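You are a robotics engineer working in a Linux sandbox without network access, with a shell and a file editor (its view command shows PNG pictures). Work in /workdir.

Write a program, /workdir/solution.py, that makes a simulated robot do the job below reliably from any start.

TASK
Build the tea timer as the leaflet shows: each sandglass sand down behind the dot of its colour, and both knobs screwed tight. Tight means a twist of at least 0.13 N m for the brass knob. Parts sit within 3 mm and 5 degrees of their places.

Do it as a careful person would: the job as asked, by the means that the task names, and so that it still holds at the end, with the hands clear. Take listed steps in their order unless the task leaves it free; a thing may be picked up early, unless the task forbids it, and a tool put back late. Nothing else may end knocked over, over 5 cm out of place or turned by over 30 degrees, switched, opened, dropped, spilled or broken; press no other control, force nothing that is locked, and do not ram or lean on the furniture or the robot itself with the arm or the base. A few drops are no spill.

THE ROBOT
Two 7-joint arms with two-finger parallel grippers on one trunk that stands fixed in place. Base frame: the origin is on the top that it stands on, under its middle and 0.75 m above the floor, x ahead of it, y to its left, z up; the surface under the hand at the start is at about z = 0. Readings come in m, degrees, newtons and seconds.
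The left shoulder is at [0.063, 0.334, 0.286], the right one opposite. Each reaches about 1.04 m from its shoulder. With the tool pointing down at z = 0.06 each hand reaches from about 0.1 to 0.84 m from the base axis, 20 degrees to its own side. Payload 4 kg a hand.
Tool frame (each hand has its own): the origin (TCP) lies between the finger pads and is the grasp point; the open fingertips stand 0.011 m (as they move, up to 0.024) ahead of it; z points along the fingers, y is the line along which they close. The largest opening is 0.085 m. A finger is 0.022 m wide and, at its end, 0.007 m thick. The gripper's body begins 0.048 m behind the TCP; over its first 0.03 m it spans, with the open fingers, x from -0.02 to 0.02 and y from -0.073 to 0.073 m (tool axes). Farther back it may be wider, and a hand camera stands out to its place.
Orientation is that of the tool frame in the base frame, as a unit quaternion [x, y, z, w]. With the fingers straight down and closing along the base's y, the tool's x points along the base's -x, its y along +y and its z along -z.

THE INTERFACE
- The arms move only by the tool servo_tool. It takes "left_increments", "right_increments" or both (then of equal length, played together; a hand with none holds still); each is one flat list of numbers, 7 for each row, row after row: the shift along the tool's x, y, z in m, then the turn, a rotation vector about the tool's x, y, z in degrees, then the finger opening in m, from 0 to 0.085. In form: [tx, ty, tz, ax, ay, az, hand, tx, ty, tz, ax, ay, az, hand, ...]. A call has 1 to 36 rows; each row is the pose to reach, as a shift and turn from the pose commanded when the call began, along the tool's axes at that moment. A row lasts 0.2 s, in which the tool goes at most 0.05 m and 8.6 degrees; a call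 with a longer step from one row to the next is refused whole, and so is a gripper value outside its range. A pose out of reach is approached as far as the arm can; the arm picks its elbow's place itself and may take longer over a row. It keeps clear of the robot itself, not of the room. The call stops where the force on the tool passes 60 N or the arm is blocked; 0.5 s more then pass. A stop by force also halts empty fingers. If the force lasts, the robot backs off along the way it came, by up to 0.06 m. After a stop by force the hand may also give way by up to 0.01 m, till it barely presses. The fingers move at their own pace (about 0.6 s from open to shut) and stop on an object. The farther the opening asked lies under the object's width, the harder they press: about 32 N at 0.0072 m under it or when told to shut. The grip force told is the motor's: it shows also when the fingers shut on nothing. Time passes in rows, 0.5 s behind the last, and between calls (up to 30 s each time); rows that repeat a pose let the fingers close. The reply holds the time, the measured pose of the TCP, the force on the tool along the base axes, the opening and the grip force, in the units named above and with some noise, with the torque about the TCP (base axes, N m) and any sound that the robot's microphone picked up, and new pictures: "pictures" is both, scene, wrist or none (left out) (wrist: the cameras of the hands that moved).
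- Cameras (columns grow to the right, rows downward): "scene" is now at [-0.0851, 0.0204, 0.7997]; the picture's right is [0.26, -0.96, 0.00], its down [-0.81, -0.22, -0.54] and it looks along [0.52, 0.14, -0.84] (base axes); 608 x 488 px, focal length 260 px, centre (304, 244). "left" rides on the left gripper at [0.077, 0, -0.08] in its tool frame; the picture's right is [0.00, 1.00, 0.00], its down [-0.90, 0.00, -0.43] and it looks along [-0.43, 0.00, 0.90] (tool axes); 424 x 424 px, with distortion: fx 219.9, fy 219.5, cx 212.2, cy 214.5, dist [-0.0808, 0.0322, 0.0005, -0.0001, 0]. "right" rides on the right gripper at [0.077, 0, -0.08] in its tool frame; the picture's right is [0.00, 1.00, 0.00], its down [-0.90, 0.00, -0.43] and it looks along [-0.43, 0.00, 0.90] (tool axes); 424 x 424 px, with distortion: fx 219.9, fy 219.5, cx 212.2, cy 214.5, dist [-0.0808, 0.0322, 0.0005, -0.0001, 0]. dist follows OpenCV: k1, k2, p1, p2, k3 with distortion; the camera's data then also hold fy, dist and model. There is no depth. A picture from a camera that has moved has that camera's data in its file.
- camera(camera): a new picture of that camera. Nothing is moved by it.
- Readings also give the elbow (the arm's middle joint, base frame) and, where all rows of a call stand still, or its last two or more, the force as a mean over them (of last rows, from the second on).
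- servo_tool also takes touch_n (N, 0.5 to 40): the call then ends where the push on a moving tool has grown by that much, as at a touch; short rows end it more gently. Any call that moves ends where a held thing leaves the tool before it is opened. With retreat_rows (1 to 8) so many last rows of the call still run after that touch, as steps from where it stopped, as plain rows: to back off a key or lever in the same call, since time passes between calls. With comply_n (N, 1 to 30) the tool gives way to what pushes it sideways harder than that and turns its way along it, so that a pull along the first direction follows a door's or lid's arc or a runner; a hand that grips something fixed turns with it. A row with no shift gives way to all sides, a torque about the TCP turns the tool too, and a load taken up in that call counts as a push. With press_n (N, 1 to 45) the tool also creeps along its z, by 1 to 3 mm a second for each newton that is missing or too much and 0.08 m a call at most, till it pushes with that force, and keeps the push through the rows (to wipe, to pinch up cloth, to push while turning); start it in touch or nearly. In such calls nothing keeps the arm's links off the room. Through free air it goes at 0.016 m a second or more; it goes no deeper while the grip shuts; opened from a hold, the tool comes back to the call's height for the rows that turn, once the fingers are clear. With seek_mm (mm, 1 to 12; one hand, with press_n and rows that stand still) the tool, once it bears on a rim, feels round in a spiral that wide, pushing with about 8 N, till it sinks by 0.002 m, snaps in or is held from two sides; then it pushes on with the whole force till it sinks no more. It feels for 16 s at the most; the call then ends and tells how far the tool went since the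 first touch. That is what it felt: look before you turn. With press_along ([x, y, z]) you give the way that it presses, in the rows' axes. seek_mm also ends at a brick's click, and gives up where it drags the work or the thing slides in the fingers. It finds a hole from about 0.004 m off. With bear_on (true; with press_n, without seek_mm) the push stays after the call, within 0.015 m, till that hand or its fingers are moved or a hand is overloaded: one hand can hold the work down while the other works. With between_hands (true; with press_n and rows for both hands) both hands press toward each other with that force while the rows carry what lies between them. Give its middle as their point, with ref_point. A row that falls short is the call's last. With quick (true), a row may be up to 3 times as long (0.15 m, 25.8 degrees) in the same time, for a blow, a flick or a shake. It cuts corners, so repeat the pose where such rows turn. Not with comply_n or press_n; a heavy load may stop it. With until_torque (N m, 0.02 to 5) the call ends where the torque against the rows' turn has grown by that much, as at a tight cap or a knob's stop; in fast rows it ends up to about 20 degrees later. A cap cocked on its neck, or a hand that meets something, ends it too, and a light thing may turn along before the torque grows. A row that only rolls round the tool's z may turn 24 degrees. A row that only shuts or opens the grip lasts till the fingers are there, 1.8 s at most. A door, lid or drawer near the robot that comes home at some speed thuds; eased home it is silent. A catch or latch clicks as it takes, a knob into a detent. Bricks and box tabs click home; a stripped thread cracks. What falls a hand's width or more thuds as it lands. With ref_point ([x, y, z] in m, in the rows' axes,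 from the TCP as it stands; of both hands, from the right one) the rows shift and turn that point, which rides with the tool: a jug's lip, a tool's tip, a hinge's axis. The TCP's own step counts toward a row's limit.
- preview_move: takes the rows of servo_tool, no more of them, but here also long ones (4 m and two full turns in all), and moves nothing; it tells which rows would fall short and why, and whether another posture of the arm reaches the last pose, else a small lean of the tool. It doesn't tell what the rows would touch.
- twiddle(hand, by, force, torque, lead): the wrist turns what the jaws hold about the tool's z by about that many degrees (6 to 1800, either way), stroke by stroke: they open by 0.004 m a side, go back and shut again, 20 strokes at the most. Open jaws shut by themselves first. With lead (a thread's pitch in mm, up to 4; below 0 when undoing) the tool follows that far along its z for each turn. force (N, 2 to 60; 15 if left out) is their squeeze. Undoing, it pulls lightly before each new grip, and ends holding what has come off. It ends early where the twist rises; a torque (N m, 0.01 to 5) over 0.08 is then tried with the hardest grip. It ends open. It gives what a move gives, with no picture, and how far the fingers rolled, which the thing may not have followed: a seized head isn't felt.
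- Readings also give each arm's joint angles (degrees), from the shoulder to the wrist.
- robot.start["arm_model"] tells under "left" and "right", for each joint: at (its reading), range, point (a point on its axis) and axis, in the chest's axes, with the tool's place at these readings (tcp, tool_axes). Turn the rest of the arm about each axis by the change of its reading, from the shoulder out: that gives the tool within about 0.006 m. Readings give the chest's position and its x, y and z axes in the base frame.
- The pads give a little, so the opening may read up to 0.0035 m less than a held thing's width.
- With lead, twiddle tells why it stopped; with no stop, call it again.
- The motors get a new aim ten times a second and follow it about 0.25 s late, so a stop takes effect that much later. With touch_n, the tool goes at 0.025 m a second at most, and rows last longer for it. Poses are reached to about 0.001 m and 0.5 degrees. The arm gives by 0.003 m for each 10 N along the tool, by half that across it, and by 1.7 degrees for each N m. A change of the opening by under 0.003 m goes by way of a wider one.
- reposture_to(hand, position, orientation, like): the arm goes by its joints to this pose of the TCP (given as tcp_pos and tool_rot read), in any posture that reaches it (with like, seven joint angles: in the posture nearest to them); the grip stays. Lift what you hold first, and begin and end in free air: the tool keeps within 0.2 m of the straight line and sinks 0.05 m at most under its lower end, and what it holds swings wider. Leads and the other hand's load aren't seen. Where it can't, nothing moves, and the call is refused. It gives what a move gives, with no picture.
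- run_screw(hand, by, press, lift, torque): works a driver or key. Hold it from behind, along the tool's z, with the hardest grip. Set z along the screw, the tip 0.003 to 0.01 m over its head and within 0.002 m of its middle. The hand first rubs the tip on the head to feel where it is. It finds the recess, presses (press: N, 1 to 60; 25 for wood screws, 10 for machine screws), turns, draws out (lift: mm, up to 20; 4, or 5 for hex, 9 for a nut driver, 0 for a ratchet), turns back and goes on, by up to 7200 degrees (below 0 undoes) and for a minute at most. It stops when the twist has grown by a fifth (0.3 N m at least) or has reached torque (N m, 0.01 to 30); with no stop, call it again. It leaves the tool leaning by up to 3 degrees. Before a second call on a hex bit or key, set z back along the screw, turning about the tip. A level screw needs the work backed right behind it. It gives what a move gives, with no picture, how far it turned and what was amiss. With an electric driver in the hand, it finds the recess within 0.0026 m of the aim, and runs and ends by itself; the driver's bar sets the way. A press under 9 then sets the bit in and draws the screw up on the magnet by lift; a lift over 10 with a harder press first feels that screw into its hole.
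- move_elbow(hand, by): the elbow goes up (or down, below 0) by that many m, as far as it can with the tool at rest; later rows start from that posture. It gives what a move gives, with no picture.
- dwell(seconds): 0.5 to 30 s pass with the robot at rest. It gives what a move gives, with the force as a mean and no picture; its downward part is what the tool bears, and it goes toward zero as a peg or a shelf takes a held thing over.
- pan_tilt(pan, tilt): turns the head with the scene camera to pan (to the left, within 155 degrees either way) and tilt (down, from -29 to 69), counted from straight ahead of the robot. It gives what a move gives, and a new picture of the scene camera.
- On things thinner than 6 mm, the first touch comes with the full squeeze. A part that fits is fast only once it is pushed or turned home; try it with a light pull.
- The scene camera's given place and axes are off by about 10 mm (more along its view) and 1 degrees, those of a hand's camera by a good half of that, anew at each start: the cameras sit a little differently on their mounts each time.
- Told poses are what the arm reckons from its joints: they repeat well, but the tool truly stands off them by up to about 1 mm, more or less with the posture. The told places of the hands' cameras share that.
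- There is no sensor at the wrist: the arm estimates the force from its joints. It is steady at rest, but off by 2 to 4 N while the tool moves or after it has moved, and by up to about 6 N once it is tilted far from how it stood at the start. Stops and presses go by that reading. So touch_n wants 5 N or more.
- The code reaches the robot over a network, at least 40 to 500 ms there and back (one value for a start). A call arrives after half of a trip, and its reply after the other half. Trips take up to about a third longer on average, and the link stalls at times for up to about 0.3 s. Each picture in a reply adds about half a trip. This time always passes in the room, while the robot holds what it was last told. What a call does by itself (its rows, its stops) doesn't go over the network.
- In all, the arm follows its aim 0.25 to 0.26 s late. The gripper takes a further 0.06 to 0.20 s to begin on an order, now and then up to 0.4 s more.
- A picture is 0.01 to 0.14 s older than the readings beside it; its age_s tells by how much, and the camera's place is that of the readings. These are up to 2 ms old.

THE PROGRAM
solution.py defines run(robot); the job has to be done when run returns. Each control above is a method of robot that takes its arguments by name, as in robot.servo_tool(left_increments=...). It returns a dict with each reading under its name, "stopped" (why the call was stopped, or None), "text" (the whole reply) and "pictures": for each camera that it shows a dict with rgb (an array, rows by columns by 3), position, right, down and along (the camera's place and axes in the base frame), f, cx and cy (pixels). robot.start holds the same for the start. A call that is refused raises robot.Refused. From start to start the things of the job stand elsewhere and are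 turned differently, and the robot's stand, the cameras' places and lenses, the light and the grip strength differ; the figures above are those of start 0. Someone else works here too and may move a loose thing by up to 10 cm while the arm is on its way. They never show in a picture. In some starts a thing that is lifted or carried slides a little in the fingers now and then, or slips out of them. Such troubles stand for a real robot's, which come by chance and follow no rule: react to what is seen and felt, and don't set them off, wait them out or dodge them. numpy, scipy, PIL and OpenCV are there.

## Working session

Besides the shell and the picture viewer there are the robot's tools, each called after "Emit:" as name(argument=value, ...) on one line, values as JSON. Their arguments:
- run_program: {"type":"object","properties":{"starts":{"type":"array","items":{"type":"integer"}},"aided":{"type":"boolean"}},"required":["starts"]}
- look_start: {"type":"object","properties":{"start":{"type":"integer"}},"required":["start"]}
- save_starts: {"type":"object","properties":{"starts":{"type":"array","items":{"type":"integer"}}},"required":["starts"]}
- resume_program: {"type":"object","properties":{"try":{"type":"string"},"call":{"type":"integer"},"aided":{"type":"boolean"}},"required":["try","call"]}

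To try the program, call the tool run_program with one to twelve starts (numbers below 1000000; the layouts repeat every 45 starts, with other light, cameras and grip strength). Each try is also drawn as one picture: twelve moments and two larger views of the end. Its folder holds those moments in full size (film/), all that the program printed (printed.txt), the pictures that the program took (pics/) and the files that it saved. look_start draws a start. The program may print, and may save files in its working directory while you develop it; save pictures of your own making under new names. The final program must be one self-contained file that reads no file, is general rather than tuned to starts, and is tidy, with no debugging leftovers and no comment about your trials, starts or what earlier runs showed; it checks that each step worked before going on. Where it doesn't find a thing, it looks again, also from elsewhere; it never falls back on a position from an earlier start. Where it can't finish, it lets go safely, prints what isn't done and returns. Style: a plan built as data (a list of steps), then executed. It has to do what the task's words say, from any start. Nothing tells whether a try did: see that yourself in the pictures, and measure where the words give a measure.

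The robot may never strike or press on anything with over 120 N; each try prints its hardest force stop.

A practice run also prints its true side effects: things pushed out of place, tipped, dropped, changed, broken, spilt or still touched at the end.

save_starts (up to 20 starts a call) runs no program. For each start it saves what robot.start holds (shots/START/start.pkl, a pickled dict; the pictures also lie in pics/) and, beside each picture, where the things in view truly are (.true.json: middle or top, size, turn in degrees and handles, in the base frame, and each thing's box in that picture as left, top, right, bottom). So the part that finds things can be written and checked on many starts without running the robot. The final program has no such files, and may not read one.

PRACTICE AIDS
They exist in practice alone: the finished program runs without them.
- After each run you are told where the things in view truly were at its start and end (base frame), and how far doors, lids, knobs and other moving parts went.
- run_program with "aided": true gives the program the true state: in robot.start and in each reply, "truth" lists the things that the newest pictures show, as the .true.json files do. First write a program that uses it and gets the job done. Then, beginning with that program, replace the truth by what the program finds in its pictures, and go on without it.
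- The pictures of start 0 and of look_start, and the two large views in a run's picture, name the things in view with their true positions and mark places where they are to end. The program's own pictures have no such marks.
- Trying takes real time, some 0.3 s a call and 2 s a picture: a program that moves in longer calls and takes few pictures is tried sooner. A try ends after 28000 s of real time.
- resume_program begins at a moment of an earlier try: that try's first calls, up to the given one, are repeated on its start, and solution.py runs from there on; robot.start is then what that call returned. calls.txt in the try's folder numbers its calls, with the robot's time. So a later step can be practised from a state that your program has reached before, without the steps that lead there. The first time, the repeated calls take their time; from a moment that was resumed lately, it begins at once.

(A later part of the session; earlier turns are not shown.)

```bash
cd /workdir && cat src/80_plan.py src/40_parts.py
```

```text
# ---------------------------------------------------------------- the plan

# Steps of one stage may come in any order; a stage begins only when the one before it is done.
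Step = namedtuple("Step", "stage what action seat")
RODS = ("left rod", "right rod")
TRIES = 5

PLAN = [
    Step(1, "find the foot and the parts", Job.survey, None),
    *[Step(2, f"stand the {colour} sandglass behind its dot", Job.build, Seat(GLASSES[colour], colour, 0.072, 0.0665))
      for colour in GLASS_COLOURS],
    *[Step(3, f"slip a pillar over the {rod}", Job.build, Seat(PILLAR, rod, 0.1735, 0.0665)) for rod in RODS],
    Step(4, "lay the top plate on", Job.build, Seat(PLATE, "middle", 0.1365, 0.1145)),
    *[Step(5, f"set a knob on the {rod}", Job.build, Seat(KNOB, rod, 0.1405, 0.135)) for rod in RODS],
    *[Step(6, f"screw the knob on the {rod} tight", Job.tighten, Seat(KNOB, rod, 0.135, 0.129)) for rod in RODS],
    Step(7, "take the hands away", Job.finish, None),
]


def run(robot):
    job = Job(robot, PLAN)
    queue = [(step, 1) for step in PLAN]
    while queue:
        step, attempt = queue.pop(0)
        try:
            step.action(job, step.seat)
        except Trouble as trouble:
            print(f"Try {attempt} to {step.what}: {trouble}.")
            queue.insert(sum(later.stage == step.stage for later, _ in queue), (step, attempt + 1))
            if attempt == TRIES or isinstance(trouble, Missing):
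                break
    if queue:
        with contextlib.suppress(Trouble):
            job.finish(None)
        print("Not done: " + "; ".join(step.what for step, _ in queue) + ".")
    else:
        print("The tea timer is built.")
# ---------------------------------------------------------------- the parts

GLASS_COLOURS = ("green", "yellow", "red")
FOOT_TOP, ROD_TOP = 0.024, 0.131
SOCKET_Y, ROD_Y = (0.04, 0.0, -0.04), (0.072, -0.072)
DOTS = np.array([(-0.027, y, FOOT_TOP) for y in SOCKET_Y])


def foot_pieces(colours):
    dots = [lathe(colour, [(8.25, z)], x, y) for colour, (x, y, z) in zip(colours, DOTS / MM)]
    rods = [lathe("yellow", profile, 0, y / MM) for y in ROD_Y
            for profile in ([(2.8, FOOT_TOP / MM), (2.8, 120)], [(2.6, 120), (2.6, ROD_TOP / MM)])]
    return dots + rods


def both_ends(colour, *profiles):
    return [lathe(colour, [(r, side * z) for r, z in profile]) for profile in profiles for side in (1, -1)]


def points_mm(xs, ys, zs):
    return np.array(list(itertools.product(xs, ys, zs))) * MM


def leanings(tilts, step=10):
    """Turns that lean a thing's axis by each of the tilts, toward every side."""
    return [turn(Z, bearing) @ turn(Y, tilt) for tilt in tilts for bearing in range(0, 360, step)]


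def sand_sign(kind, pose, view, solids):
    """Whether the lower bulb shows more of the glass's colour than the upper one."""
    caps = [silhouette(view, piece, pose) for piece in kind.pieces[:2]]
    tints = []
    for end in (-1, 1):
        points = carry(pose, points_mm((0, 4, -4), (0, 4, -4), end * np.array([14, 18, 22, 26])))
        pixels = view.project(points)
        clear = view.sees(points, solids) & (beyond(pixels, caps[0]) > 2) & (beyond(pixels, caps[1]) > 2)
        if clear.sum() < 4:
            return 0.0
        tints.append(np.median(sample(view.tints[kind.colour], pixels[clear])))
    return np.clip((tints[0] - tints[1]) / 0.25, -1, 1)


def hole_sign(kind, pose, view, solids):
    """Whether the knob's collar, where it faces the camera, shows its dark hole."""
    points = carry(pose, np.vstack([points_mm((-1, 1), (-1, 1), [-9.4]), lathe(None, [(5.5, -9.4)]).points]))
    if angle(-pose[:3, 2], view.pose[:3, 3] - points[0]) > 60 or not view.sees(points, solids).all():
        return 0.0
    light = sample(view.tints["light"], view.project(points))
    return 2 * ramp(np.median(light[4:]) - light[:4].min(), 0.15, 0.5) - 1


def no_sign(kind, pose, view, solids):
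    return 0.0


# A way to hold a part: how little it is liked, and the tool's pose in the part's frame.
Grasp = namedtuple("Grasp", "cost pose")


def grasps(width, *table, offset=0):
    """Each row: cost, lean off the axis, where the tool's line meets the axis, how far the tips go past it (mm)."""
    return [Grasp(cost, shift((offset * MM, 0, height * MM)) @ turn(Y, 180 + lean) @ shift(Z * (past * MM - fingertip(width))))
            for cost, tilt, height, past in table for lean in {tilt, -tilt}]


@dataclass(eq=False)
class Kind:
    """The build of a sort of part. Its own frame has the origin in its middle and z up as it is to sit."""
    name: str
    colour: str
    pieces: list
    solid: Solid
    inside: np.ndarray    # points that show its colour; a search hangs the first on a coloured spot
    beside: np.ndarray    # points around it that do not
    rests: list           # the ways it may be turned when it is found
    sign: callable        # how much a view speaks for a pose being the right way up, from -1 to 1
    width: float
    grasps: list          # those that will do for building it in
    holds: list           # those that only get it off the table
    spins: range = range(0, 360, 15)    # turns about its axis that leave it the same


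def sandglass(colour):
    tube = lathe(None, [(11, -30.5), (11, 30.5)])
    return Kind(colour + " sandglass", colour,
                both_ends(colour, [(11.9, 30.4), (11.9, 42.3)], [(6, 42.3), (5.5, 48)]) + [tube],
                drum(np.eye(4), 0.012, -0.048, 0.048),
                inside=points_mm((0, 6, -6), (0, 6, -6), (37, -37)),
                beside=np.vstack([points_mm((-16, 16), (-16, 16), (-37, 0, 37)), points_mm([0], [0], (-60, 0, 60))]),
                rests=[np.eye(4)] + leanings((68, 79, 90, 101, 112)), sign=sand_sign, width=0.024,
                grasps=grasps(0.024, (0, 0, 36, 12), (0.7, 20, 35, 9), (2, 35, 32, 4)),
                holds=grasps(0.024, (0, 90, -36, 9), (0.7, 72, -36, 6), (0.7, 108, -36, 6), (1.5, 55, -36, 3.5),
                             (1.5, 125, -36, 3.5), (2.5, 90, -8, 9), (3, 70, -8, 6), (3, 110, -8, 6)))


GLASSES = {colour: sandglass(colour) for colour in GLASS_COLOURS}
PILLAR = Kind("pillar", "walnut",
              both_ends("walnut", [(7.5, 30.5), (9.6, 34.3), (9.6, 42.4)])
              + [lathe("walnut", [(6.5, -30), (8.8, -17), (9.3, 0), (8.8, 17), (6.5, 30)])],
              drum(np.eye(4), 0.01, -0.0425, 0.0425),
              inside=points_mm([0], [0], (0, 12, -12, 24, -24, 36, -36)),
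              beside=np.vstack([points_mm((-14, 14), (-14, 14), (-30, 0, 30)), points_mm((-4, 4), (-4, 4), (-54, 54))]),
              rests=[np.eye(4)] + leanings((70, 80, 90)), sign=no_sign, width=0.0195,
              grasps=grasps(0.0195, (0, 0, 36, 20), (0.7, 20, 32, 14), (2, 35, 32, 6)),
              holds=grasps(0.0195, (0, 90, -34, 7), (0.7, 72, -34, 4), (0.7, 108, -34, 4), (2, 90, -5, 7)))
PLATE = Kind("top plate", "walnut", [Piece(points_mm((-87, 87), (-20, 20), (-5.5, 5.5)), "walnut")],
             box((-0.087, -0.02, -0.0055), (0.087, 0.02, 0.0055)),
             inside=points_mm((0, 20, -20, 56, -56, 80, -80), (0, 13, -13), [0]),
             beside=np.vstack([points_mm((-70, 0, 70), (-29, 29), [0]), points_mm((-96, 96), (-12, 0, 12), [0])]),
             rests=[turn(Z, bearing) for bearing in range(0, 180, 4)],
             sign=no_sign, width=0.04, spins=range(0, 360, 180),
             grasps=grasps(0.04, (0, 0, 0, 8), (1, 15, 0, 6), (2, 30, 0, 4), (1.5, 0, 0, 3.5)),
             holds=[grasp for offset in (35, -35, 60, -60)
                    for grasp in grasps(0.04, (0, 0, 0, 7), (0.5, 15, 0, 6), (1, 30, 0, 4), offset=offset)])
KNOB = Kind("brass knob", "yellow",
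            [lathe("yellow", [(12.7, -2.8), (13.3, -2), (13.3, 8.7), (12.6, 9.6)]), lathe("yellow", [(7, -9.4), (7, -2.5)])],
            drum(np.eye(4), 0.0135, -0.0095, 0.0095),
            inside=points_mm((0, 7, -7), (0, 7, -7), (3.4, 0, 7)),
            beside=np.vstack([points_mm((-17, 17), (-17, 17), [3]), points_mm((-6, 6), (-6, 6), (-19, 19))]),
            rests=[np.eye(4), turn(X, 180)] + leanings([90], 30), sign=hole_sign, width=0.0267,
            grasps=grasps(0.0267, (0, 0, 3.4, 7), (1, 20, 3.4, 6), (2, 35, 3.4, 4), (2.5, 55, 3.4, 4)),
            holds=grasps(0.0267, (0, 90, 3.4, 8), (0.3, 108, 3.4, 6), (0.8, 125, 3.4, 4), (1, 72, 3.4, 6),
                         (1, 160, 3.4, 3), (1.5, 180, 3.4, 4)))
KINDS = [PLATE, *GLASSES.values(), PILLAR, KNOB]


def lowest(kind, poses):
    return carry(poses, np.vstack([piece.points for piece in kind.pieces]))[..., 2].min(-1)


def placed(kind, pose):
    return kind.solid._replace(pose=pose)
```

```bash
cd /workdir && cat src/50_rig.py src/20_arm.py
```

```text
# ---------------------------------------------------------------- moving

CAMERA = np.array([0.077, 0, -0.08])
AIMS = along(CAMERA, [(-0.26, side, 0.97) for side in (0, 0.45, -0.45)])  # into the clear part of a hand's picture
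WIDE_OPEN = 0.085
PARKED = np.array([10.0, -22, 0, 80, 0, 65, 0])  # joint angles: high over its own shoulder, out of the other's way
TRAVEL_GAP, VIEW_GAP = 0.015, 0.02
NOTHING = np.zeros((0, 4))

# A way to a pose: its cost, and the joint angles at the pose and at the end of each move that starts there.
Reach = namedtuple("Reach", "cost pose joints ends")
OUT_OF_REACH = Reach(np.inf, None, None, None)


def other(hand):
    return HANDS[1 - HANDS.index(hand)]


class Rig:
    """The robot's controls, with moves that keep clear of what `scenery` returns."""

    def __init__(self, robot, scenery):
        self.robot, self.state, self.scenery = robot, robot.start, scenery
        self.arms = {hand: Arm(hand, robot.start) for hand in HANDS}
        self.opening = {hand: WIDE_OPEN for hand in HANDS}
        self.load = {hand: NOTHING for hand in HANDS}
        self.random = np.random.default_rng(0)
        head = np.array(robot.start["pictures"]["scene"]["position"])
        self.stand = [drum(np.eye(4), 0.065, 0, 0.08), box((-0.06, -0.04, 0.06), (0.095, 0.04, 0.12)),
                      capsule((0.005, 0, 0.1), head, 0.035), capsule(head, head + 0.1 * Z, 0.12),
                      box((-2, -0.01, 0), (-0.1, 0.01, 2)), box((-2, -2, 0), (-0.33, 2, 2))]
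        self.stand += [capsule(arm.shoulder * (1, 1, 0), arm.shoulder, 0.055) for arm in self.arms.values()]

    def pose(self, hand):
        turned = Rotation.from_quat(self.state[hand + "_tool_rot"]).as_rotvec()
        return shift(self.state[hand + "_tcp_pos"]) @ spin(turned)

    def joints(self, hand):
        return np.array(self.state[hand + "_joint angles"])

    def balls(self, hand):
        return np.vstack([hand_balls(self.state[hand + "_opening"]), self.load[hand]])

    def obstacles(self, hand, alone=False):
        """All that the arm has to keep clear of; if `alone`, once the other arm is parked."""
        rival = other(hand)
        joints = PARKED if alone else self.joints(rival)
        solids = self.stand + self.scenery() + self.arms[rival].solids(joints, self.state[rival + "_opening"])
        if len(self.load[rival]):
            solids.append(capsule(*carry(self.arms[rival].frames(joints)[2], self.load[rival][[0, -1], :3]), 0.022))
        return solids

    def call(self, control, **arguments):
        """Runs a control and tells why it stopped early, if it did."""
        try:
            self.state = getattr(self.robot, control)(**arguments)
        except self.robot.Refused as refusal:
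            raise NoWay(f"{control} was refused: {refusal}") from None
        return self.state["stopped"]

    def rows(self, hand, steps, **options):
        rows = np.c_[steps[:, :3, 3], np.degrees(rotation_vector(steps)), np.full(len(steps), self.opening[hand])]
        return self.call("servo_tool", **{hand + "_increments": rows.ravel().tolist()}, **options)

    def slide(self, hand, goal, stride=0.02, **options):
        """Moves the tool in a straight line, `stride` per row."""
        while True:
            step = np.linalg.inv(self.pose(hand)) @ goal
            count = int(max(length(step[:3, 3]) / stride, np.degrees(length(rotation_vector(step))) / 8)) + 1
            stopped = self.rows(hand, between(np.eye(4), step, count)[:36], **options)
            if stopped or count <= 36:
                return stopped

    def hold_still(self, hand, **options):
        return self.rows(hand, np.tile(np.eye(4), (4, 1, 1)), **options)

    def grip(self, hand, opening):
        if opening != self.opening[hand]:
            self.opening[hand] = opening
            self.hold_still(hand)
        return self.state[hand + "_opening"]

    def reach(self, hand, pose, ends, balls, solids, gap=0.0):
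        """The best posture for a pose from which the servo can also go straight to each of the `ends`."""
        arm = self.arms[hand]
        joints, cost = arm.postures(pose, solids)
        cost = cost + np.abs(joints - self.joints(hand)).max(-1) / 300
        best = [i for i in np.argsort(cost)[:10] if np.isfinite(cost[i])]
        if not best:
            return OUT_OF_REACH
        lines = [between(pose, end, 9) for end in ends]
        tracks = [arm.follow(joints[best], [pose], 4)]
        tracks += [arm.follow(tracks[0][:, 0], line) for line in lines]
        every = np.concatenate(tracks, 1)
        error = np.abs(arm.frames(every)[2] - np.concatenate([[pose], *lines])).max((1, 2, 3))
        tight = crowding(arm.gaps(every, balls, solids) - gap, np.r_[LINK_RADII, balls[:, 3]])
        cost = np.where(error < 0.002, cost[best] + (arm.strain(every) + tight).max(-1), np.inf)
        i = np.argmin(cost)
        return Reach(cost[i], pose, tracks[0][i, 0], [track[i, -1] for track in tracks[1:]])

    def easiest(self, hand, poses, ends, balls, solids):
        """The best reach among several poses, each with its own ends."""
        every = np.stack([poses, *ends], 1)
        rough = crowding(ball_gaps(every, balls, solids), balls[:, 3]).max(-1)
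        free = np.flatnonzero(np.isfinite(rough))
        if len(free):
            rough[free] += self.arms[hand].postures(every[free], solids)[1].min(-1).max(-1)
        best = OUT_OF_REACH
        for i in np.argsort(rough)[:6]:
            if rough[i] + 0.3 < best.cost:
                best = min(best, self.reach(hand, poses[i], every[i, 1:], balls, solids), key=lambda way: way.cost)
        return best

    def route(self, hand, goal):
        """Stops in joint space that lead to the goal, by a roadmap that is checked as needed."""
        arm, start = self.arms[hand], self.joints(hand)
        balls, solids = self.balls(hand), self.obstacles(hand)
        stops = [start, goal, PARKED]
        for joints in (start, goal):
            rise = shift(np.arange(1, 9)[:, None] * 0.03 * Z) @ arm.frames(joints)[2]
            stops += list(arm.follow(joints, rise)[1::2])
        stops, checked = np.array(stops), {}
        for _ in range(6):
            gaps = np.minimum(arm.gaps(stops, balls, solids).min(-1) - 0.001, TRAVEL_GAP)
            usable = (gaps >= TRAVEL_GAP) & np.isfinite(arm.strain(stops))
            usable[:2] = True
            weights = (np.abs(stops[:, None] - stops).max(-1) + 20) * np.outer(usable, usable)
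            while True:
                for (i, j), free in checked.items():
                    weights[i, j] *= free
                before = dijkstra(weights, indices=0, return_predecessors=True)[1]
                path = [1]
                while before[path[0]] >= 0:
                    path.insert(0, before[path[0]])
                if path[0] != 0:
                    break
                for i, j in zip(path, path[1:]):
                    if (i, j) not in checked:
                        line = np.linspace(stops[i], stops[j], int(np.abs(stops[i] - stops[j]).max() / 1.5) + 2)
                        checked[i, j] = arm.gaps(line, balls, solids).min() >= min(gaps[i], gaps[j])
                if all(checked[leg] for leg in zip(path, path[1:])):
                    return stops[path]
            pairs = self.random.choice(stops[usable], (2, 25))
            blend = pairs[0] + self.random.random((25, 1)) * (pairs[1] - pairs[0])
            stops = np.vstack([stops, blend + self.random.normal(0, 20, (25, 7))])
        raise NoWay(f"the {hand} arm has no free way")

    def travel(self, hand, goal):
        """Takes the arm to the joint angles through free air. Where it is hemmed in, it first rises by touch."""
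        for _ in range(5):
            try:
                stops = self.route(hand, goal)
                if all(self._swing(hand, start, end) for start, end in zip(stops, stops[1:])):
                    return
            except NoWay:
                pose = self.pose(hand)
                if pose[2, 3] > 0.33:
                    raise
                self.slide(hand, raised(pose, 0.05), 0.005, touch_n=10)
        raise NoWay(f"the {hand} arm has no free way")

    def _swing(self, hand, start, end):
        """One leg in joint space, halved as long as the tool would stray far. Tells whether it ended as planned."""
        tools = self.arms[hand].frames(np.linspace(start, end, 11))[2]
        track = tools[:, :3, 3]
        line = np.linspace(track[0], track[-1], 11)
        if length(track - line).max() > 0.12 or track[:, 2].min() < line[:, 2].min() - 0.03:
            return self._swing(hand, start, (start + end) / 2) and self._swing(hand, (start + end) / 2, end)
        if np.abs(end - start).max() > 0.2:
            quaternion = Rotation.from_matrix(tools[-1, :3, :3]).as_quat()
            stopped = self.call("reposture_to", hand=hand, position=track[-1].tolist(),
                                orientation=quaternion.tolist(), like=end.tolist())
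            if stopped:
                raise Trouble(f"the {hand} arm was stopped: {stopped}")
        return np.abs(self.joints(hand) - end).max() < 25

    def face(self, hand, target, reach, slants, dislike, reserved=()):
        """Takes the camera to a clear view of the target, from a direction that `dislike` puts little cost on."""
        solids, balls = self.obstacles(hand) + list(reserved), self.balls(hand)
        rays = np.array([leaning[:3, 2] for leaning in leanings(180 - np.array(slants), 20)])
        reaches = reach * np.array([1, 1.2, 1.45])
        lines = target - rays[:, None] * np.arange(0.02, reach, 0.005)[:, None]
        cost = dislike(rays) + 4 * (1 - ramp(distance(lines, solids)[:, 6:].min(-1), 0, 0.02))
        cost += 2 * (distance(lines[:, :6], reserved).min(-1) < 0.002)
        cameras = along(target - reaches[:, None, None] * rays, rays)
        poses = cameras[:, :, None, None] @ turn(Z, np.arange(0, 360, 45))[:, None] @ np.linalg.inv(AIMS)
        cost = cost[:, None, None] + np.array([0, 1, 2.2])[:, None, None, None] + np.tile([0, 0.8, 0.8], (8, 1))
        poses, cost = poses.reshape(-1, 4, 4), cost.ravel()
        free = np.flatnonzero(ball_gaps(poses, balls, solids).min(-1) > VIEW_GAP + 0.003)
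        free = free[np.argsort(cost[free])[:1000]]
        joints, awkward = self.arms[hand].postures(poses[free], solids)
        cost = cost[free] + (1.5 * awkward + np.abs(joints - self.joints(hand)).max(-1) / 80).min(-1)
        for i in free[np.argsort(cost)[:min(np.isfinite(cost).sum(), 25)]]:
            way = self.reach(hand, poses[i], [], balls, solids, VIEW_GAP)
            if np.isfinite(way.cost):
                with contextlib.suppress(NoWay):
                    self.travel(hand, way.joints)
                    return True
        return False

    def park(self, hand):
        if np.abs(self.joints(hand) - PARKED).max() > 10:
            self.travel(hand, PARKED)

    def snap(self, hand, mount):
        picture = self.robot.camera(camera=hand)["pictures"][hand]
        near = [name for name in HANDS if length(self.pose(name)[:3, 3] - self.pose(hand)[:3, 3]) < 0.3]
        return View(picture, mount, [(self.pose(name), self.state[name + "_opening"]) for name in near])


# ---------------------------------------------------------------- the arms

# Balls (mm) that cover a finger, mirrored in x: x, out from the pad, back from the tip, radius.
FINGER_BALLS = np.array([
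    (11, 0, 0, 0), (11, 7, 0, 0), (11, 13.5, 7, 0), (7.5, 3.5, 3.5, 3.5), (2, 3.5, 3.5, 3.5),
    (5, 7, 13, 7), (5, 7, 24, 7), (5, 8, 35, 8), (8, 13, 45, 12), (7, 21, 52, 12)]) * MM
# Balls (mm) that cover the gripper's body and its camera: x, y, z in the tool frame, radius.
BODY_BALLS = np.array([
    (0, 0, -68, 20), (0, 22, -68, 20), (0, -22, -68, 20), (0, 0, -105, 43), (0, 0, -135, 44),
    (0, 0, -170, 47), (0, 0, -215, 50), (0, 0, -260, 52), (-42, 0, -108, 28), (55, 0, -110, 26),
    (82, 0, -103, 31), (60, 22, -162, 33), (60, -22, -162, 33)]) * MM
KNUCKLE = np.array([7, 57, -78, 15]) * MM
LINK_RADII = np.array([65, 65, 70, 80, 65, 60, 60, 70]) * MM
JOINT_MARGIN = 11.0
SWIVELS = np.arange(-90, 91, 15)


def fingertip(opening):
    """How far the fingertips stand ahead of the TCP: the fingers swing on links."""
    return np.sqrt(0.05715 ** 2 - (opening / 2 - 0.0049) ** 2) - 0.032


def hand_balls(opening):
    finger = FINGER_BALLS * (1, 1, -1, 1) + (0, opening / 2, fingertip(opening), 0)
    finger = np.vstack([finger, (finger[-1] + KNUCKLE) / 2, KNUCKLE])
    mirrored = [finger * (x, y, 1, 1) for x in (1, -1) for y in (1, -1)]
    return np.vstack(mirrored + [BODY_BALLS])


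def link_centres(shoulder, elbow, wrist):
    """The centres of the balls that cover the upper arm and the forearm."""
    upper = [shoulder + (elbow - shoulder) * share for share in (0.4, 0.6, 0.8, 1)]
    return np.stack(upper + [elbow + (wrist - elbow) * share for share in (0.25, 0.5, 0.75, 1)], -2)


def ball_gaps(poses, balls, solids):
    """The gaps between the solids and the balls that ride on each pose."""
    return distance(carry(poses, balls[:, :3]), solids) - balls[:, 3]


def crowding(gaps, radii):
    """A cost for narrow gaps, endless at a touch. The bulkier a piece, the more room it wants."""
    return np.where(gaps < 0, np.inf, 3 * np.maximum(1 - gaps / (0.004 + 0.5 * radii), 0) ** 2).max(-1)


class Arm:
    """Kinematics and bulk of one arm, from the robot's own model of it."""

    def __init__(self, name, start):
        model = start["arm_model"][name]
        chest = shift(start["chest position"])
        chest[:3, :3] = np.array(start["chest axes"]).T
        self.at = np.array(model["at"])
        self.low, self.high = np.array(model["range"]).T
        self.points = carry(chest, np.array(model["point"]))
        self.axes = unit(np.array(model["axis"]) @ chest[:3, :3].T)
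        self.twists = np.zeros((7, 4, 4))
        self.twists[:, :3, :3] = np.cross(np.eye(3), self.axes[:, None])
        self.twists[:, :3, 3] = np.cross(self.points, self.axes)
        tool = Rotation.from_matrix(np.array(model["tool_axes"]).T).as_rotvec()
        self.tool = chest @ shift(model["tcp"]) @ spin(tool)
        points, axes, tool = self.frames(np.zeros(7))
        self.signs = np.sign(axes.sum(1))
        self.shoulder = np.r_[points[0, :2], points[1, 2]]
        self.upper, self.fore, self.hand = np.diff([*points[1::2, 2], tool[2, 3]])

    def frames(self, joints):
        """The joints' points and axes, and the tool's pose."""
        change = np.radians(joints - self.at)[..., None, None]
        steps = np.eye(4) + np.sin(change) * self.twists + (1 - np.cos(change)) * (self.twists @ self.twists)
        total, points, axes = np.eye(4), [], []
        for i in range(7):
            total = total @ steps[..., i, :, :]
            points.append(total[..., :3, :3] @ self.points[i] + total[..., :3, 3])
            axes.append(total[..., :3, :3] @ self.axes[i])
        return np.stack(points, -2), np.stack(axes, -2), total @ self.tool

    def postures(self, poses, solids):
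        """Rough joint angles for each pose, for all swivels of the elbow, and how awkward they are."""
        poses = poses[..., None, :, :]
        reach = poses[..., :3, 3] - self.hand * poses[..., :3, 2] - self.shoulder
        span, line = length(reach)[..., None], unit(reach)
        up = unit(Z - line * line[..., 2:])
        swivel = np.radians(SWIVELS)[:, None]
        foot = (self.upper ** 2 - self.fore ** 2 + span ** 2) / (2 * span)
        rise = np.sqrt(np.maximum(self.upper ** 2 - foot ** 2, 0))
        elbow = foot * line + rise * (up * np.cos(swivel) + np.cross(line, up) * np.sin(swivel))
        found = []
        for shoulder_side, wrist_side in itertools.product((1, -1), repeat=2):
            frame, joints = np.eye(4), []
            for link, side in ((elbow, shoulder_side), (reach - elbow, 1), (poses[..., :3, 2], wrist_side)):
                x, y, z = np.moveaxis((unit(link)[..., None, :] @ frame[..., :3, :3])[..., 0, :], -1, 0)
                joints += [np.degrees(np.arctan2(side * y, side * x)), side * np.degrees(np.arccos(z.clip(-1, 1)))]
                frame = frame @ turn(Z, joints[-2]) @ turn(Y, joints[-1])
            rest = np.swapaxes(frame[..., :3, :3], -1, -2) @ poses[..., :3, :3]
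            joints.append(np.degrees(np.arctan2(-rest[..., 1, 0], -rest[..., 0, 0])))
            found.append(np.stack(joints, -1) * self.signs)
        joints = np.concatenate(found, -2)
        links = link_centres(self.shoulder, self.shoulder + elbow, self.shoulder + reach)
        awkward = (SWIVELS / 60) ** 2 + crowding(distance(links, solids) - LINK_RADII, LINK_RADII)
        return joints, np.tile(awkward, 4) + np.sum((joints[..., [2, 4]] / 150) ** 2, -1) + self.strain(joints)

    def strain(self, joints):
        """A cost that grows toward the joints' ends and a straight wrist, and is endless close to them."""
        room = np.minimum(np.minimum(joints - self.low, self.high - joints).min(-1), np.abs(joints[..., 5]) - 5)
        return np.where(room > JOINT_MARGIN, np.maximum(1 - room / 35, 0) ** 2 * 3, np.inf)

    def follow(self, joints, poses, rounds=2):
        """The joint angles along a row of poses, moving the joints as little as the servo does."""
        track = []
        for pose in poses:
            for _ in range(rounds):
                points, axes, tool = self.frames(joints)
                jacobian = np.concatenate([np.cross(axes, tool[..., None, :3, 3] - points), axes], -1)
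                error = np.concatenate([pose[:3, 3] - tool[..., :3, 3],
                                        rotation_vector(pose @ np.linalg.inv(tool))], -1)
                gram = np.swapaxes(jacobian, -1, -2) @ jacobian + 1e-5 * np.eye(6)
                joints = joints + np.degrees(jacobian @ np.linalg.solve(gram, error[..., None]))[..., 0]
            track.append(joints)
        return np.stack(track, -2)

    def gaps(self, joints, balls, solids):
        """The gaps that the balls of the links and of the hand keep from the solids and from the upper arm."""
        points, _, tool = self.frames(joints)
        links = link_centres(*(points[..., i, :] for i in (1, 3, 5)))
        own = length(carry(tool, balls[:, :3])[..., None, :] - links[..., None, :4, :]) - balls[:, 3:] - LINK_RADII[:4]
        hand = np.minimum(own.min(-1), ball_gaps(tool, balls, solids))
        return np.concatenate([distance(links, solids) - LINK_RADII, hand], -1)

    def solids(self, joints, opening):
        """The arm as an obstacle to the other one."""
        points, _, tool = self.frames(joints)
        palm, camera, mount = carry(tool, np.array([(0, 0, -0.11), (0.07, 0, -0.11), (0.05, 0, -0.17)]))
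        fingers = [box((-0.011, opening / 2, -0.025), (0.011, opening / 2 + 0.015, fingertip(opening)), tool @ turn(Z, side))
                   for side in (0, 180)]
        return [capsule(points[1], points[3], 0.075), capsule(points[3], points[5], 0.065),
                capsule(points[5], palm, 0.06), capsule(camera, mount, 0.05),
                box((-0.022, -0.075, -0.1), (0.022, 0.075, -0.025), tool), *fingers]
```

```bash
cd /workdir && cat src/60_bench.py src/30_view.py
```

```text
# ---------------------------------------------------------------- the bench

# Where a part belongs: on which post of the foot, and how high its middle is as it enters and when it sits.
Seat = namedtuple("Seat", "kind post entry height")
TABLE = box((-2, -2, -1), (2, 2, 0))
UNSEEN = [box((0.16, -0.6, 0), (2, 2, 0.27)), box((-1, 0.44, 0), (2, 2, 2)), box((0.66, -2, 0), (2, 2, 2))]


def surroundings(foot):
    room = [box((-1, 0.54, 0), (2, 2, 2), foot), box((0.31, -0.1, 0), (1, 0.55, 0.31), foot), box((0.45, -2, 0), (2, 2, 2), foot)]
    room += [drum(foot @ shift((x, y, 0)), 0.041, 0, 0.073) for x in (0.174, 0.275) for y in (-0.013, 0.075)]
    return room + [drum(foot @ shift((0.218, -0.13, 0)), 0.07, 0, 0.152), box((0.155, -0.245, 0), (0.265, -0.13, 0.27), foot),
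                   box((0.19, -0.13, 0.1), (0.26, -0.04, 0.152), foot)]


class Bench:
    """What is known about the things on the table, and the looking that keeps it up to date."""

    def __init__(self, robot, kinds):
        self.rig = Rig(robot, lambda: self.solids() + self.unseen)
        self.mounts = {hand: np.zeros(6) for hand in HANDS}
        self.room, self.unseen = [], UNSEEN
        self.foot, self.colours = None, None
        self.unused = list(kinds)   # the parts that are neither built in nor held
        self.loose = []             # sightings of those
        self.built = {}             # (kind, post): its seat

    def seat_pose(self, seat):
        posts = {"left rod": ROD_Y[0], "right rod": ROD_Y[1], "middle": 0.0, **dict(zip(self.colours, SOCKET_Y))}
        return self.foot @ shift((0, posts[seat.post], seat.height)) @ turn(Z, 90)

    def timer(self):
        """The foot with all that is built on it."""
        if self.foot is None:
            return []
        rods = [drum(self.foot @ shift(Y * y), 0.003, 0, ROD_TOP) for y in ROD_Y]
        parts = [placed(seat.kind, self.seat_pose(seat)) for seat in self.built.values()]
        return [box((-0.04, -0.09, 0), (0.04, 0.09, FOOT_TOP), self.foot)] + rods + parts

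    def solids(self):
        return [TABLE] + self.room + self.timer() + [placed(seen.kind, seen.pose) for seen in self.loose]

    def forget(self, part):
        self.loose = [seen for seen in self.loose if seen is not part]

    @contextlib.contextmanager
    def without(self, part):
        """Leaves a loose part out of account for a while."""
        loose = self.loose
        self.forget(part)
        try:
            yield
        finally:
            self.loose = loose

    def snap(self, hand):
        return self.rig.snap(hand, self.mounts[hand])

    def tour(self, hand, target, reach, count):
        """Pictures of the target from different sides."""
        self.rig.park(other(hand))
        views = []

        def known(rays):
            return sum(6 * np.exp(-(angle(rays, view.ray(target)) / 32) ** 2) for view in views)

        while len(views) < count and self.rig.face(hand, target, reach, (20, 35, 50), known):
            views.append(self.snap(hand))
        return views

    def nearer_hand(self, point):
        return HANDS[int(point[1] < 0)]

    def inspect(self, target, reach, count=3):
        """A tour with the nearer hand or, if that gets too few views, with the other as well."""
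        hand = self.nearer_hand(target)
        views = self.tour(hand, target, reach, count)
        return views if len(views) > 1 else views + self.tour(other(hand), target, reach, count - len(views))

    def spot_foot(self, hands):
        """Looks over the table from above till the three dots show."""
        for hand, y in itertools.product(hands, (0, 0.15, -0.15)):
            middle = np.array([0.28, y, 0])
            for view in self.tour(hand, middle, 0.45, 1):
                score, foot, colours = spot_foot(view, middle, 0.25)
                if score > 0.5 and self.colours in (None, colours):
                    self.foot, self.colours = foot, colours
                    return hand
        raise Trouble("the foot is not to be seen")

    def calibrate(self, hand):
        for reach in (0.22, 0.25):
            views = self.tour(hand, self.foot[:3, 3] + 0.03 * Z, reach, 4)
            found = calibrate(views, self.foot, self.colours) if views else Fit(None, 0)
            if found.support > FOUND:
                self.foot = found.pose
                return
            self.mounts[hand][:] = 0
            self.spot_foot([hand])
        raise Trouble(f"the {hand} camera gets no clear view of the foot")

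    def landmarks(self):
        """The pieces by which the timer is recognised: dots, rods, and the sandglasses and plate once they sit."""
        seats = [seat for seat in self.built.values() if seat.kind not in (PILLAR, KNOB)]
        return foot_pieces(self.colours) + [Piece(carry(np.linalg.inv(self.foot) @ self.seat_pose(seat), piece.points), piece.colour)
                                            for seat in seats for piece in seat.kind.pieces]

    def screens(self):
        """The parts that may hide a landmark."""
        return ([placed(seat.kind, self.seat_pose(seat)) for seat in self.built.values() if seat.kind not in GLASSES.values()]
                + [placed(seen.kind, seen.pose) for seen in self.loose])

    def track_foot(self, views, screens=()):
        """Follows the foot, which slides easily, and tells whether the views still show it."""
        found = fit(self.landmarks(), self.foot, views, (4, 4, 0.02, 0.01, 0.01, 2), self.screens() + list(screens))
        if found.support > TRACKED:
            self.foot = found.pose
        return found.support > TRACKED

    def anchor(self, view, point, screens=()):
        """Puts a view's camera right against the timer, so that the errors of the arm's readings drop out."""
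        found = fit(self.landmarks(), self.foot, [view], (1, 1, 0.7, 0.1, 0.1, 0.1), self.screens() + list(screens),
                    shift(point), spans=(2, 2), sway=0.05)
        view.told = self.foot @ np.linalg.inv(found.pose) @ view.told

    def find_foot(self, hand):
        """Looks for the foot where it was, then all over the table."""
        for _ in range(2):
            views = self.tour(hand, self.foot[:3, 3] + 0.05 * Z, 0.25, 3)
            if self.track_foot(views):
                return
            last = self.foot
            for score, foot, colours in sorted((spot_foot(view, last[:3, 3], 0.15) for view in views), key=lambda spot: -spot[0]):
                self.foot = foot if colours == self.colours else last
                if self.track_foot(views):
                    return
            self.foot = last
            self.spot_foot([hand])
        raise Trouble("the foot is not to be seen")

    def review(self, views, centre, span, guess=None):
        """Measures the loose parts round the centre anew and searches there for those that are missing."""
        for part in [seen for seen in self.loose if length(seen.pose[:2, 3] - centre[:2]) < span]:
            self.forget(part)
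            solids = self.solids()
            again = sight(part.kind, part.pose, views, solids)
            if again.merit > SURE:
                self.loose.append(again)
            elif again.merit > FOUND or sum(view.sees(carry(part.pose, part.kind.inside), solids).all() for view in views) < 2:
                self.loose.append(part)
        missing = list(self.unused)
        for part in self.loose:
            missing.remove(part.kind)
        found = identify(missing, views, np.r_[centre[:2] - span, 0], np.r_[centre[:2] + span, 0.13],
                         self.solids()[1:], [guess] if guess else [])
        self.loose += found
        return found

    def scan(self, spot):
        self.review(self.inspect(spot, 0.3), spot, 0.2)

    def hunting_spots(self):
        sideways = (0.22, -0.22, 0, 0.4, -0.4)
        return [self.foot[:3, 3] * (0, 1, 0) + (x, y, 0.03) for x in (0.28, 0.42, 0.12) for y in sideways]

    def survey(self):
        """Finds the foot, learns how the cameras sit, and finds the parts on both sides."""
        for hand in HANDS:
            self.rig.slide(hand, raised(self.rig.pose(hand), max(0.36 - self.rig.pose(hand)[2, 3], 0)), 0.04)
        for hand in HANDS:
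            self.rig.park(hand)
        self.spot_foot(HANDS)
        self.room, self.unseen = surroundings(shift(self.foot[:3, 3])), [box((0.1, -0.5, 0), (0.45, 0.5, 0.1))]
        for hand in HANDS:
            self.calibrate(hand)
        self.room = surroundings(shift(self.foot[:3, 3]))
        for spot in self.hunting_spots()[:3]:
            if len(self.loose) < len(self.unused):
                self.scan(spot)
        self.unseen = []

    def locate(self, kind, near):
        """A fresh, close sighting of a loose part of this kind. Looks about for it, first round `near`."""
        spots = sorted(self.hunting_spots(), key=lambda spot: length(spot - near))
        spots.insert(0, near * (1, 1, 0) + 0.03 * Z)
        while True:
            known = [seen for seen in self.loose if seen.kind is kind]
            if known:
                guess = min(known, key=lambda seen: length(seen.pose[:3, 3] - near))
                centre = guess.pose[:3, 3]
                views = self.inspect(centre, 0.22 if kind is PLATE else 0.19)
                self.forget(guess)
                for seen in self.review(views, centre, 0.14, guess):
                    if seen.kind is kind and length(seen.pose[:3, 3] - centre) < 0.03:
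                        return seen, views
                spots.insert(0, centre * (1, 1, 0) + 0.03 * Z)
            elif spots:
                self.scan(spots.pop(0))
            else:
                raise Missing(f"the {kind.name} is nowhere to be seen")


# ---------------------------------------------------------------- pictures

def ramp(value, low, high):
    return np.clip((value - low) / (high - low), 0, 1)


def sample(image, pixels):
    grid = pixels.astype(np.float32).reshape(len(pixels), -1, 2)
    return cv2.remap(image, grid, None, cv2.INTER_LINEAR).reshape(pixels.shape[:-1] + image.shape[2:])


def finger_blocks(opening):
    """Corner points, in the tool frame, of the parts of a gripper that stand in its camera's view."""
    half, tip = opening / 2, fingertip(opening)
    sections = [(0.011, half, half + 0.008, tip), (0.011, half, half + 0.0145, tip - 0.007),
                (0.011, half, half + 0.016, tip - 0.036), (0.02, half + 0.001, half + 0.034, tip - 0.044),
                (0.02, half + 0.001, half + 0.036, tip - 0.054), (0.02, 0.008, 0.075, -0.075)]
    blocks = [np.array([(x * wide, side * y, z) for wide, *ys, z in pair for x in (-1, 1) for y in ys])
              for pair in zip(sections, sections[1:]) for side in (-1, 1)]
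    return blocks + [np.array(list(itertools.product((-0.02, 0.02), (-0.04, 0.04), (-0.05, -0.075))))]


class View:
    """One picture of a hand camera. `mount` is the error of that camera's place, shared by all its views."""

    def __init__(self, picture, mount, grippers):
        self.mount = mount
        self.blocks = [carry(tool, block) for tool, opening in grippers for block in finger_blocks(opening)]
        axes = Rotation.from_matrix(np.c_[picture["right"], picture["down"], picture["along"]])
        self.told = shift(picture["position"]) @ spin(axes.as_rotvec())
        self.focal = np.array([picture["f"], picture["fy"]])
        self.centre = np.array([picture["cx"], picture["cy"]])
        self.distortion = picture["dist"]
        self.rgb = cv2.GaussianBlur(picture["rgb"].astype(np.float32), (0, 0), 0.6)
        self.mask_fingers()
        self.tints, self.colours = self._colours()

    def mask_fingers(self):
        self.free = np.ones(self.rgb.shape[:2], np.float32)
        for block in self.blocks:
            cv2.fillConvexPoly(self.free, cv2.convexHull(self.project(block).round().astype(np.int32)), 0)

    def _colours(self):
        """How far each pixel leans to a colour, and how well it fits that material."""
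        smooth = cv2.GaussianBlur(self.rgb, (0, 0), 0.7) + 4
        red, green, blue = np.moveaxis(np.log(smooth), -1, 0)
        redness = 0.91 * (red - green) + 0.41 * (blue - green)
        redness -= np.median(redness[self.free > 0])
        warmth = 0.41 * (red - green) - 0.91 * (blue - green)
        shade = 1 - ramp(red, np.log(22), np.log(130))  # shade makes a colour warmer, but hardly redder
        tints = {"green": -redness - 0.35 * warmth, "red": redness - 0.3 * warmth,
                 "yellow": warmth - 0.55 * shade, "light": red}
        pure_red = ramp(tints["red"], 0.12, 0.35)
        return tints, {"green": ramp(tints["green"], 0.0, 0.25) * ramp(-redness, 0.1, 0.3),
                       "red": pure_red,
                       "yellow": ramp(tints["yellow"], 0.45, 0.8) * ramp(-redness, -0.15, -0.02),
                       "walnut": ramp(redness - 0.08 * shade ** 4, 0.02, 0.1) * (1 - pure_red)}

    @property
    def pose(self):
        return self.told @ nudge(self.mount)

    def ray(self, point):
        return unit(point - self.pose[:3, 3])

    def project(self, points, pose=None):
        pose = self.pose if pose is None else pose
        x, y, z = np.moveaxis(carry(np.linalg.inv(pose), points), -1, 0)
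        z = np.maximum(z, 0.3 * np.hypot(x, y) + 1e-6)
        x, y = x / z, y / z
        k1, k2, p1, p2, k3 = self.distortion
        r = x * x + y * y
        gain = 1 + r * (k1 + r * (k2 + r * k3))
        bent = [x * gain + 2 * p1 * x * y + p2 * (r + 2 * x * x), y * gain + p1 * (r + 2 * y * y) + 2 * p2 * x * y]
        return np.stack(bent, -1) * self.focal + self.centre

    def sees(self, points, solids):
        """Which of the points lie in the picture, behind neither the fingers nor the solids."""
        rays = unit(self.pose[:3, 3] - points)[:, None] * np.arange(0.004, 0.16, 0.008)[:, None]
        return (sample(self.free, self.project(points)) > 0.99) & (distance(points[:, None] + rays, solids).min(1) > 0)


# A convex piece of a thing: its corner points and its material (None for clear glass).
Piece = namedtuple("Piece", "points colour")
# The pose that fits a thing's outline to the pictures, and how much of that outline they bear out.
Fit = namedtuple("Fit", "pose support")


def lathe(colour, profile, x=0.0, y=0.0):
    """A round piece from its (radius, height) profile in mm."""
    around = np.linspace(0, 2 * np.pi, 24, endpoint=False)
    rings = [np.c_[x + r * np.cos(around), y + r * np.sin(around), np.full(24, z)] for r, z in profile]
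    return Piece(np.vstack(rings) * MM, colour)


def silhouette(view, piece, pose):
    """The corners of a piece's outline, their pixels, and the sides that lead on from them."""
    pixels = view.project(carry(pose, piece.points))
    order = cv2.convexHull(pixels.astype(np.float32), returnPoints=False)[:, 0]
    return piece.points[order], pixels[order], np.roll(pixels[order], -1, 0) - pixels[order]


def outward(sides):
    return unit(sides[:, ::-1] * (1, -1))


def beyond(pixels, shape):
    """How far outside a silhouette the pixels lie."""
    return np.sum((pixels[:, None] - shape[1]) * outward(shape[2]), -1).max(1)


def outline(view, pieces, pose, solids):
    """For each piece, the points of its outline that the view sees, and their outward normals in pixels."""
    shapes = [silhouette(view, piece, pose) for piece in pieces]
    depths = [length(carry(pose, piece.points).mean(0) - view.pose[:3, 3]) for piece in pieces]
    for piece, (corners, _, sides), depth in zip(pieces, shapes, depths):
        marks = np.r_[0, np.cumsum(length(sides))]
        if piece.colour is None or not 10 < marks[-1] < 2500:
            continue
        place = np.interp(np.arange(0, marks[-1], 2.5), marks, np.arange(len(marks)))
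        side = place.astype(int)
        points = corners[side] + (place - side)[:, None] * (np.roll(corners, -1, 0) - corners)[side]
        pixels = view.project(carry(pose, points))
        keep = view.sees(carry(pose, points), solids)
        for cover, shape, cover_depth in zip(pieces, shapes, depths):
            if cover is not piece and (cover.colour == piece.colour or cover_depth < depth):
                keep &= beyond(pixels, shape) > 0.7
        if keep.any():
            yield points[keep], outward(sides)[side[keep]], piece.colour


def find_edges(view, pixels, normals, colour, span):
    """Where, within `span` pixels along each normal, the colour ends, and how clearly."""
    steps = np.arange(-span - 3, span + 3.1, 0.5)
    lines = pixels[:, None] + normals[:, None] * steps[:, None]
    drop = ndimage.correlate1d(sample(view.colours[colour], lines), np.repeat([0.2, 0, -0.2], [5, 1, 5]), axis=1)
    contrast = length(np.gradient(sample(view.rgb, lines), axis=1))
    contrast /= contrast.max(1, keepdims=True) + 1e-3
    score = np.maximum(drop, 0) * contrast * np.exp(-0.5 * (steps / (span + 1)) ** 2)
    rows, best = np.arange(len(pixels)), np.argmax(score[:, 6:-6], 1) + 6
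    before, peak, after = (score[rows, best + k] for k in (-1, 0, 1))
    offset = steps[best] + np.clip(0.25 * (after - before) / (2 * peak - before - after + 1e-6), -0.5, 0.5)
    clear = ramp(drop[rows, best], 0.15, 0.5) * sample(view.free, lines[rows, best + 2])
    return pixels + normals * offset[:, None], clear


def fit(pieces, pose, views, spread, solids=(), frame=None, spans=(6, 4, 3, 2, 2), sway=0.5, mount=None):
    """Draws a thing's outline onto the edges in the views.

    `spread` tells how far the pose may be off, along and about the axes of `frame` (mm and
    degrees), and `sway` how far each picture may be (pixels).
    With `mount`, that camera error is corrected as well, in place.
    """
    frame = shift(pose[:3, 3]) if frame is None else frame
    local = np.linalg.inv(frame) @ pose
    mount_spread = np.zeros(6) if mount is None else np.repeat([6.0, 0.5], 3)
    scale = np.r_[spread, mount_spread] * np.tile(np.repeat([MM, np.radians(1)], 3), 2)
    state = np.zeros(12 + 2 * len(views))
    if mount is not None:
        state[6:12] = mount / scale[6:]
    trials = np.vstack([np.zeros(12), np.eye(12) * 1e-3])
    support = 0.0
    for span in spans:
        six = (state[:12] + trials) * scale
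        poses = frame @ nudge(six[:, :6]) @ local
        slopes, gaps, weights = [], [], []
        for number, view in enumerate(views):
            cameras = view.told @ nudge(six[:, 6:]) if view.mount is mount else view.pose
            own = slice(12 + 2 * number, 14 + 2 * number)
            for points, normals, colour in outline(view, pieces, poses[0], solids):
                pixels = view.project(carry(poses, points), cameras) + sway * state[own]
                edges, clear = find_edges(view, pixels[0], normals, colour, span)
                slope = np.zeros((len(points), len(state)))
                slope[:, :12] = np.sum((pixels[1:] - pixels[0]) * normals, -1).T / 1e-3
                slope[:, own] = sway * normals
                slopes.append(slope)
                gaps.append(np.sum((edges - pixels[0]) * normals, -1))
                weights.append(clear)
        if not slopes:
            return Fit(pose, 0.0)
        slopes, gaps, weights = np.vstack(slopes), np.concatenate(gaps), np.concatenate(weights)
        step = np.zeros(len(state))
        for _ in range(5):
            robust = slopes.T * (weights / (1 + ((gaps - slopes @ step) / (0.3 * span + 0.1)) ** 2) ** 2)
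            step = np.linalg.solve(robust @ slopes + np.eye(len(state)), robust @ gaps - state)
        state += step
        support = np.sum(weights / (1 + ((gaps - slopes @ step) / 1.2) ** 4)) / (len(gaps) + 10)
        if mount is not None:
            mount[:] = state[6:12] * scale[6:]
    return Fit(frame @ nudge(state[:6] * scale[:6]) @ local, support)


def borne_out(pieces, pose, view, solids):
    """The share of a thing's outline that one view bears out."""
    return fit(pieces, pose, [view], np.full(6, 1e-3), solids, spans=[2]).support
```

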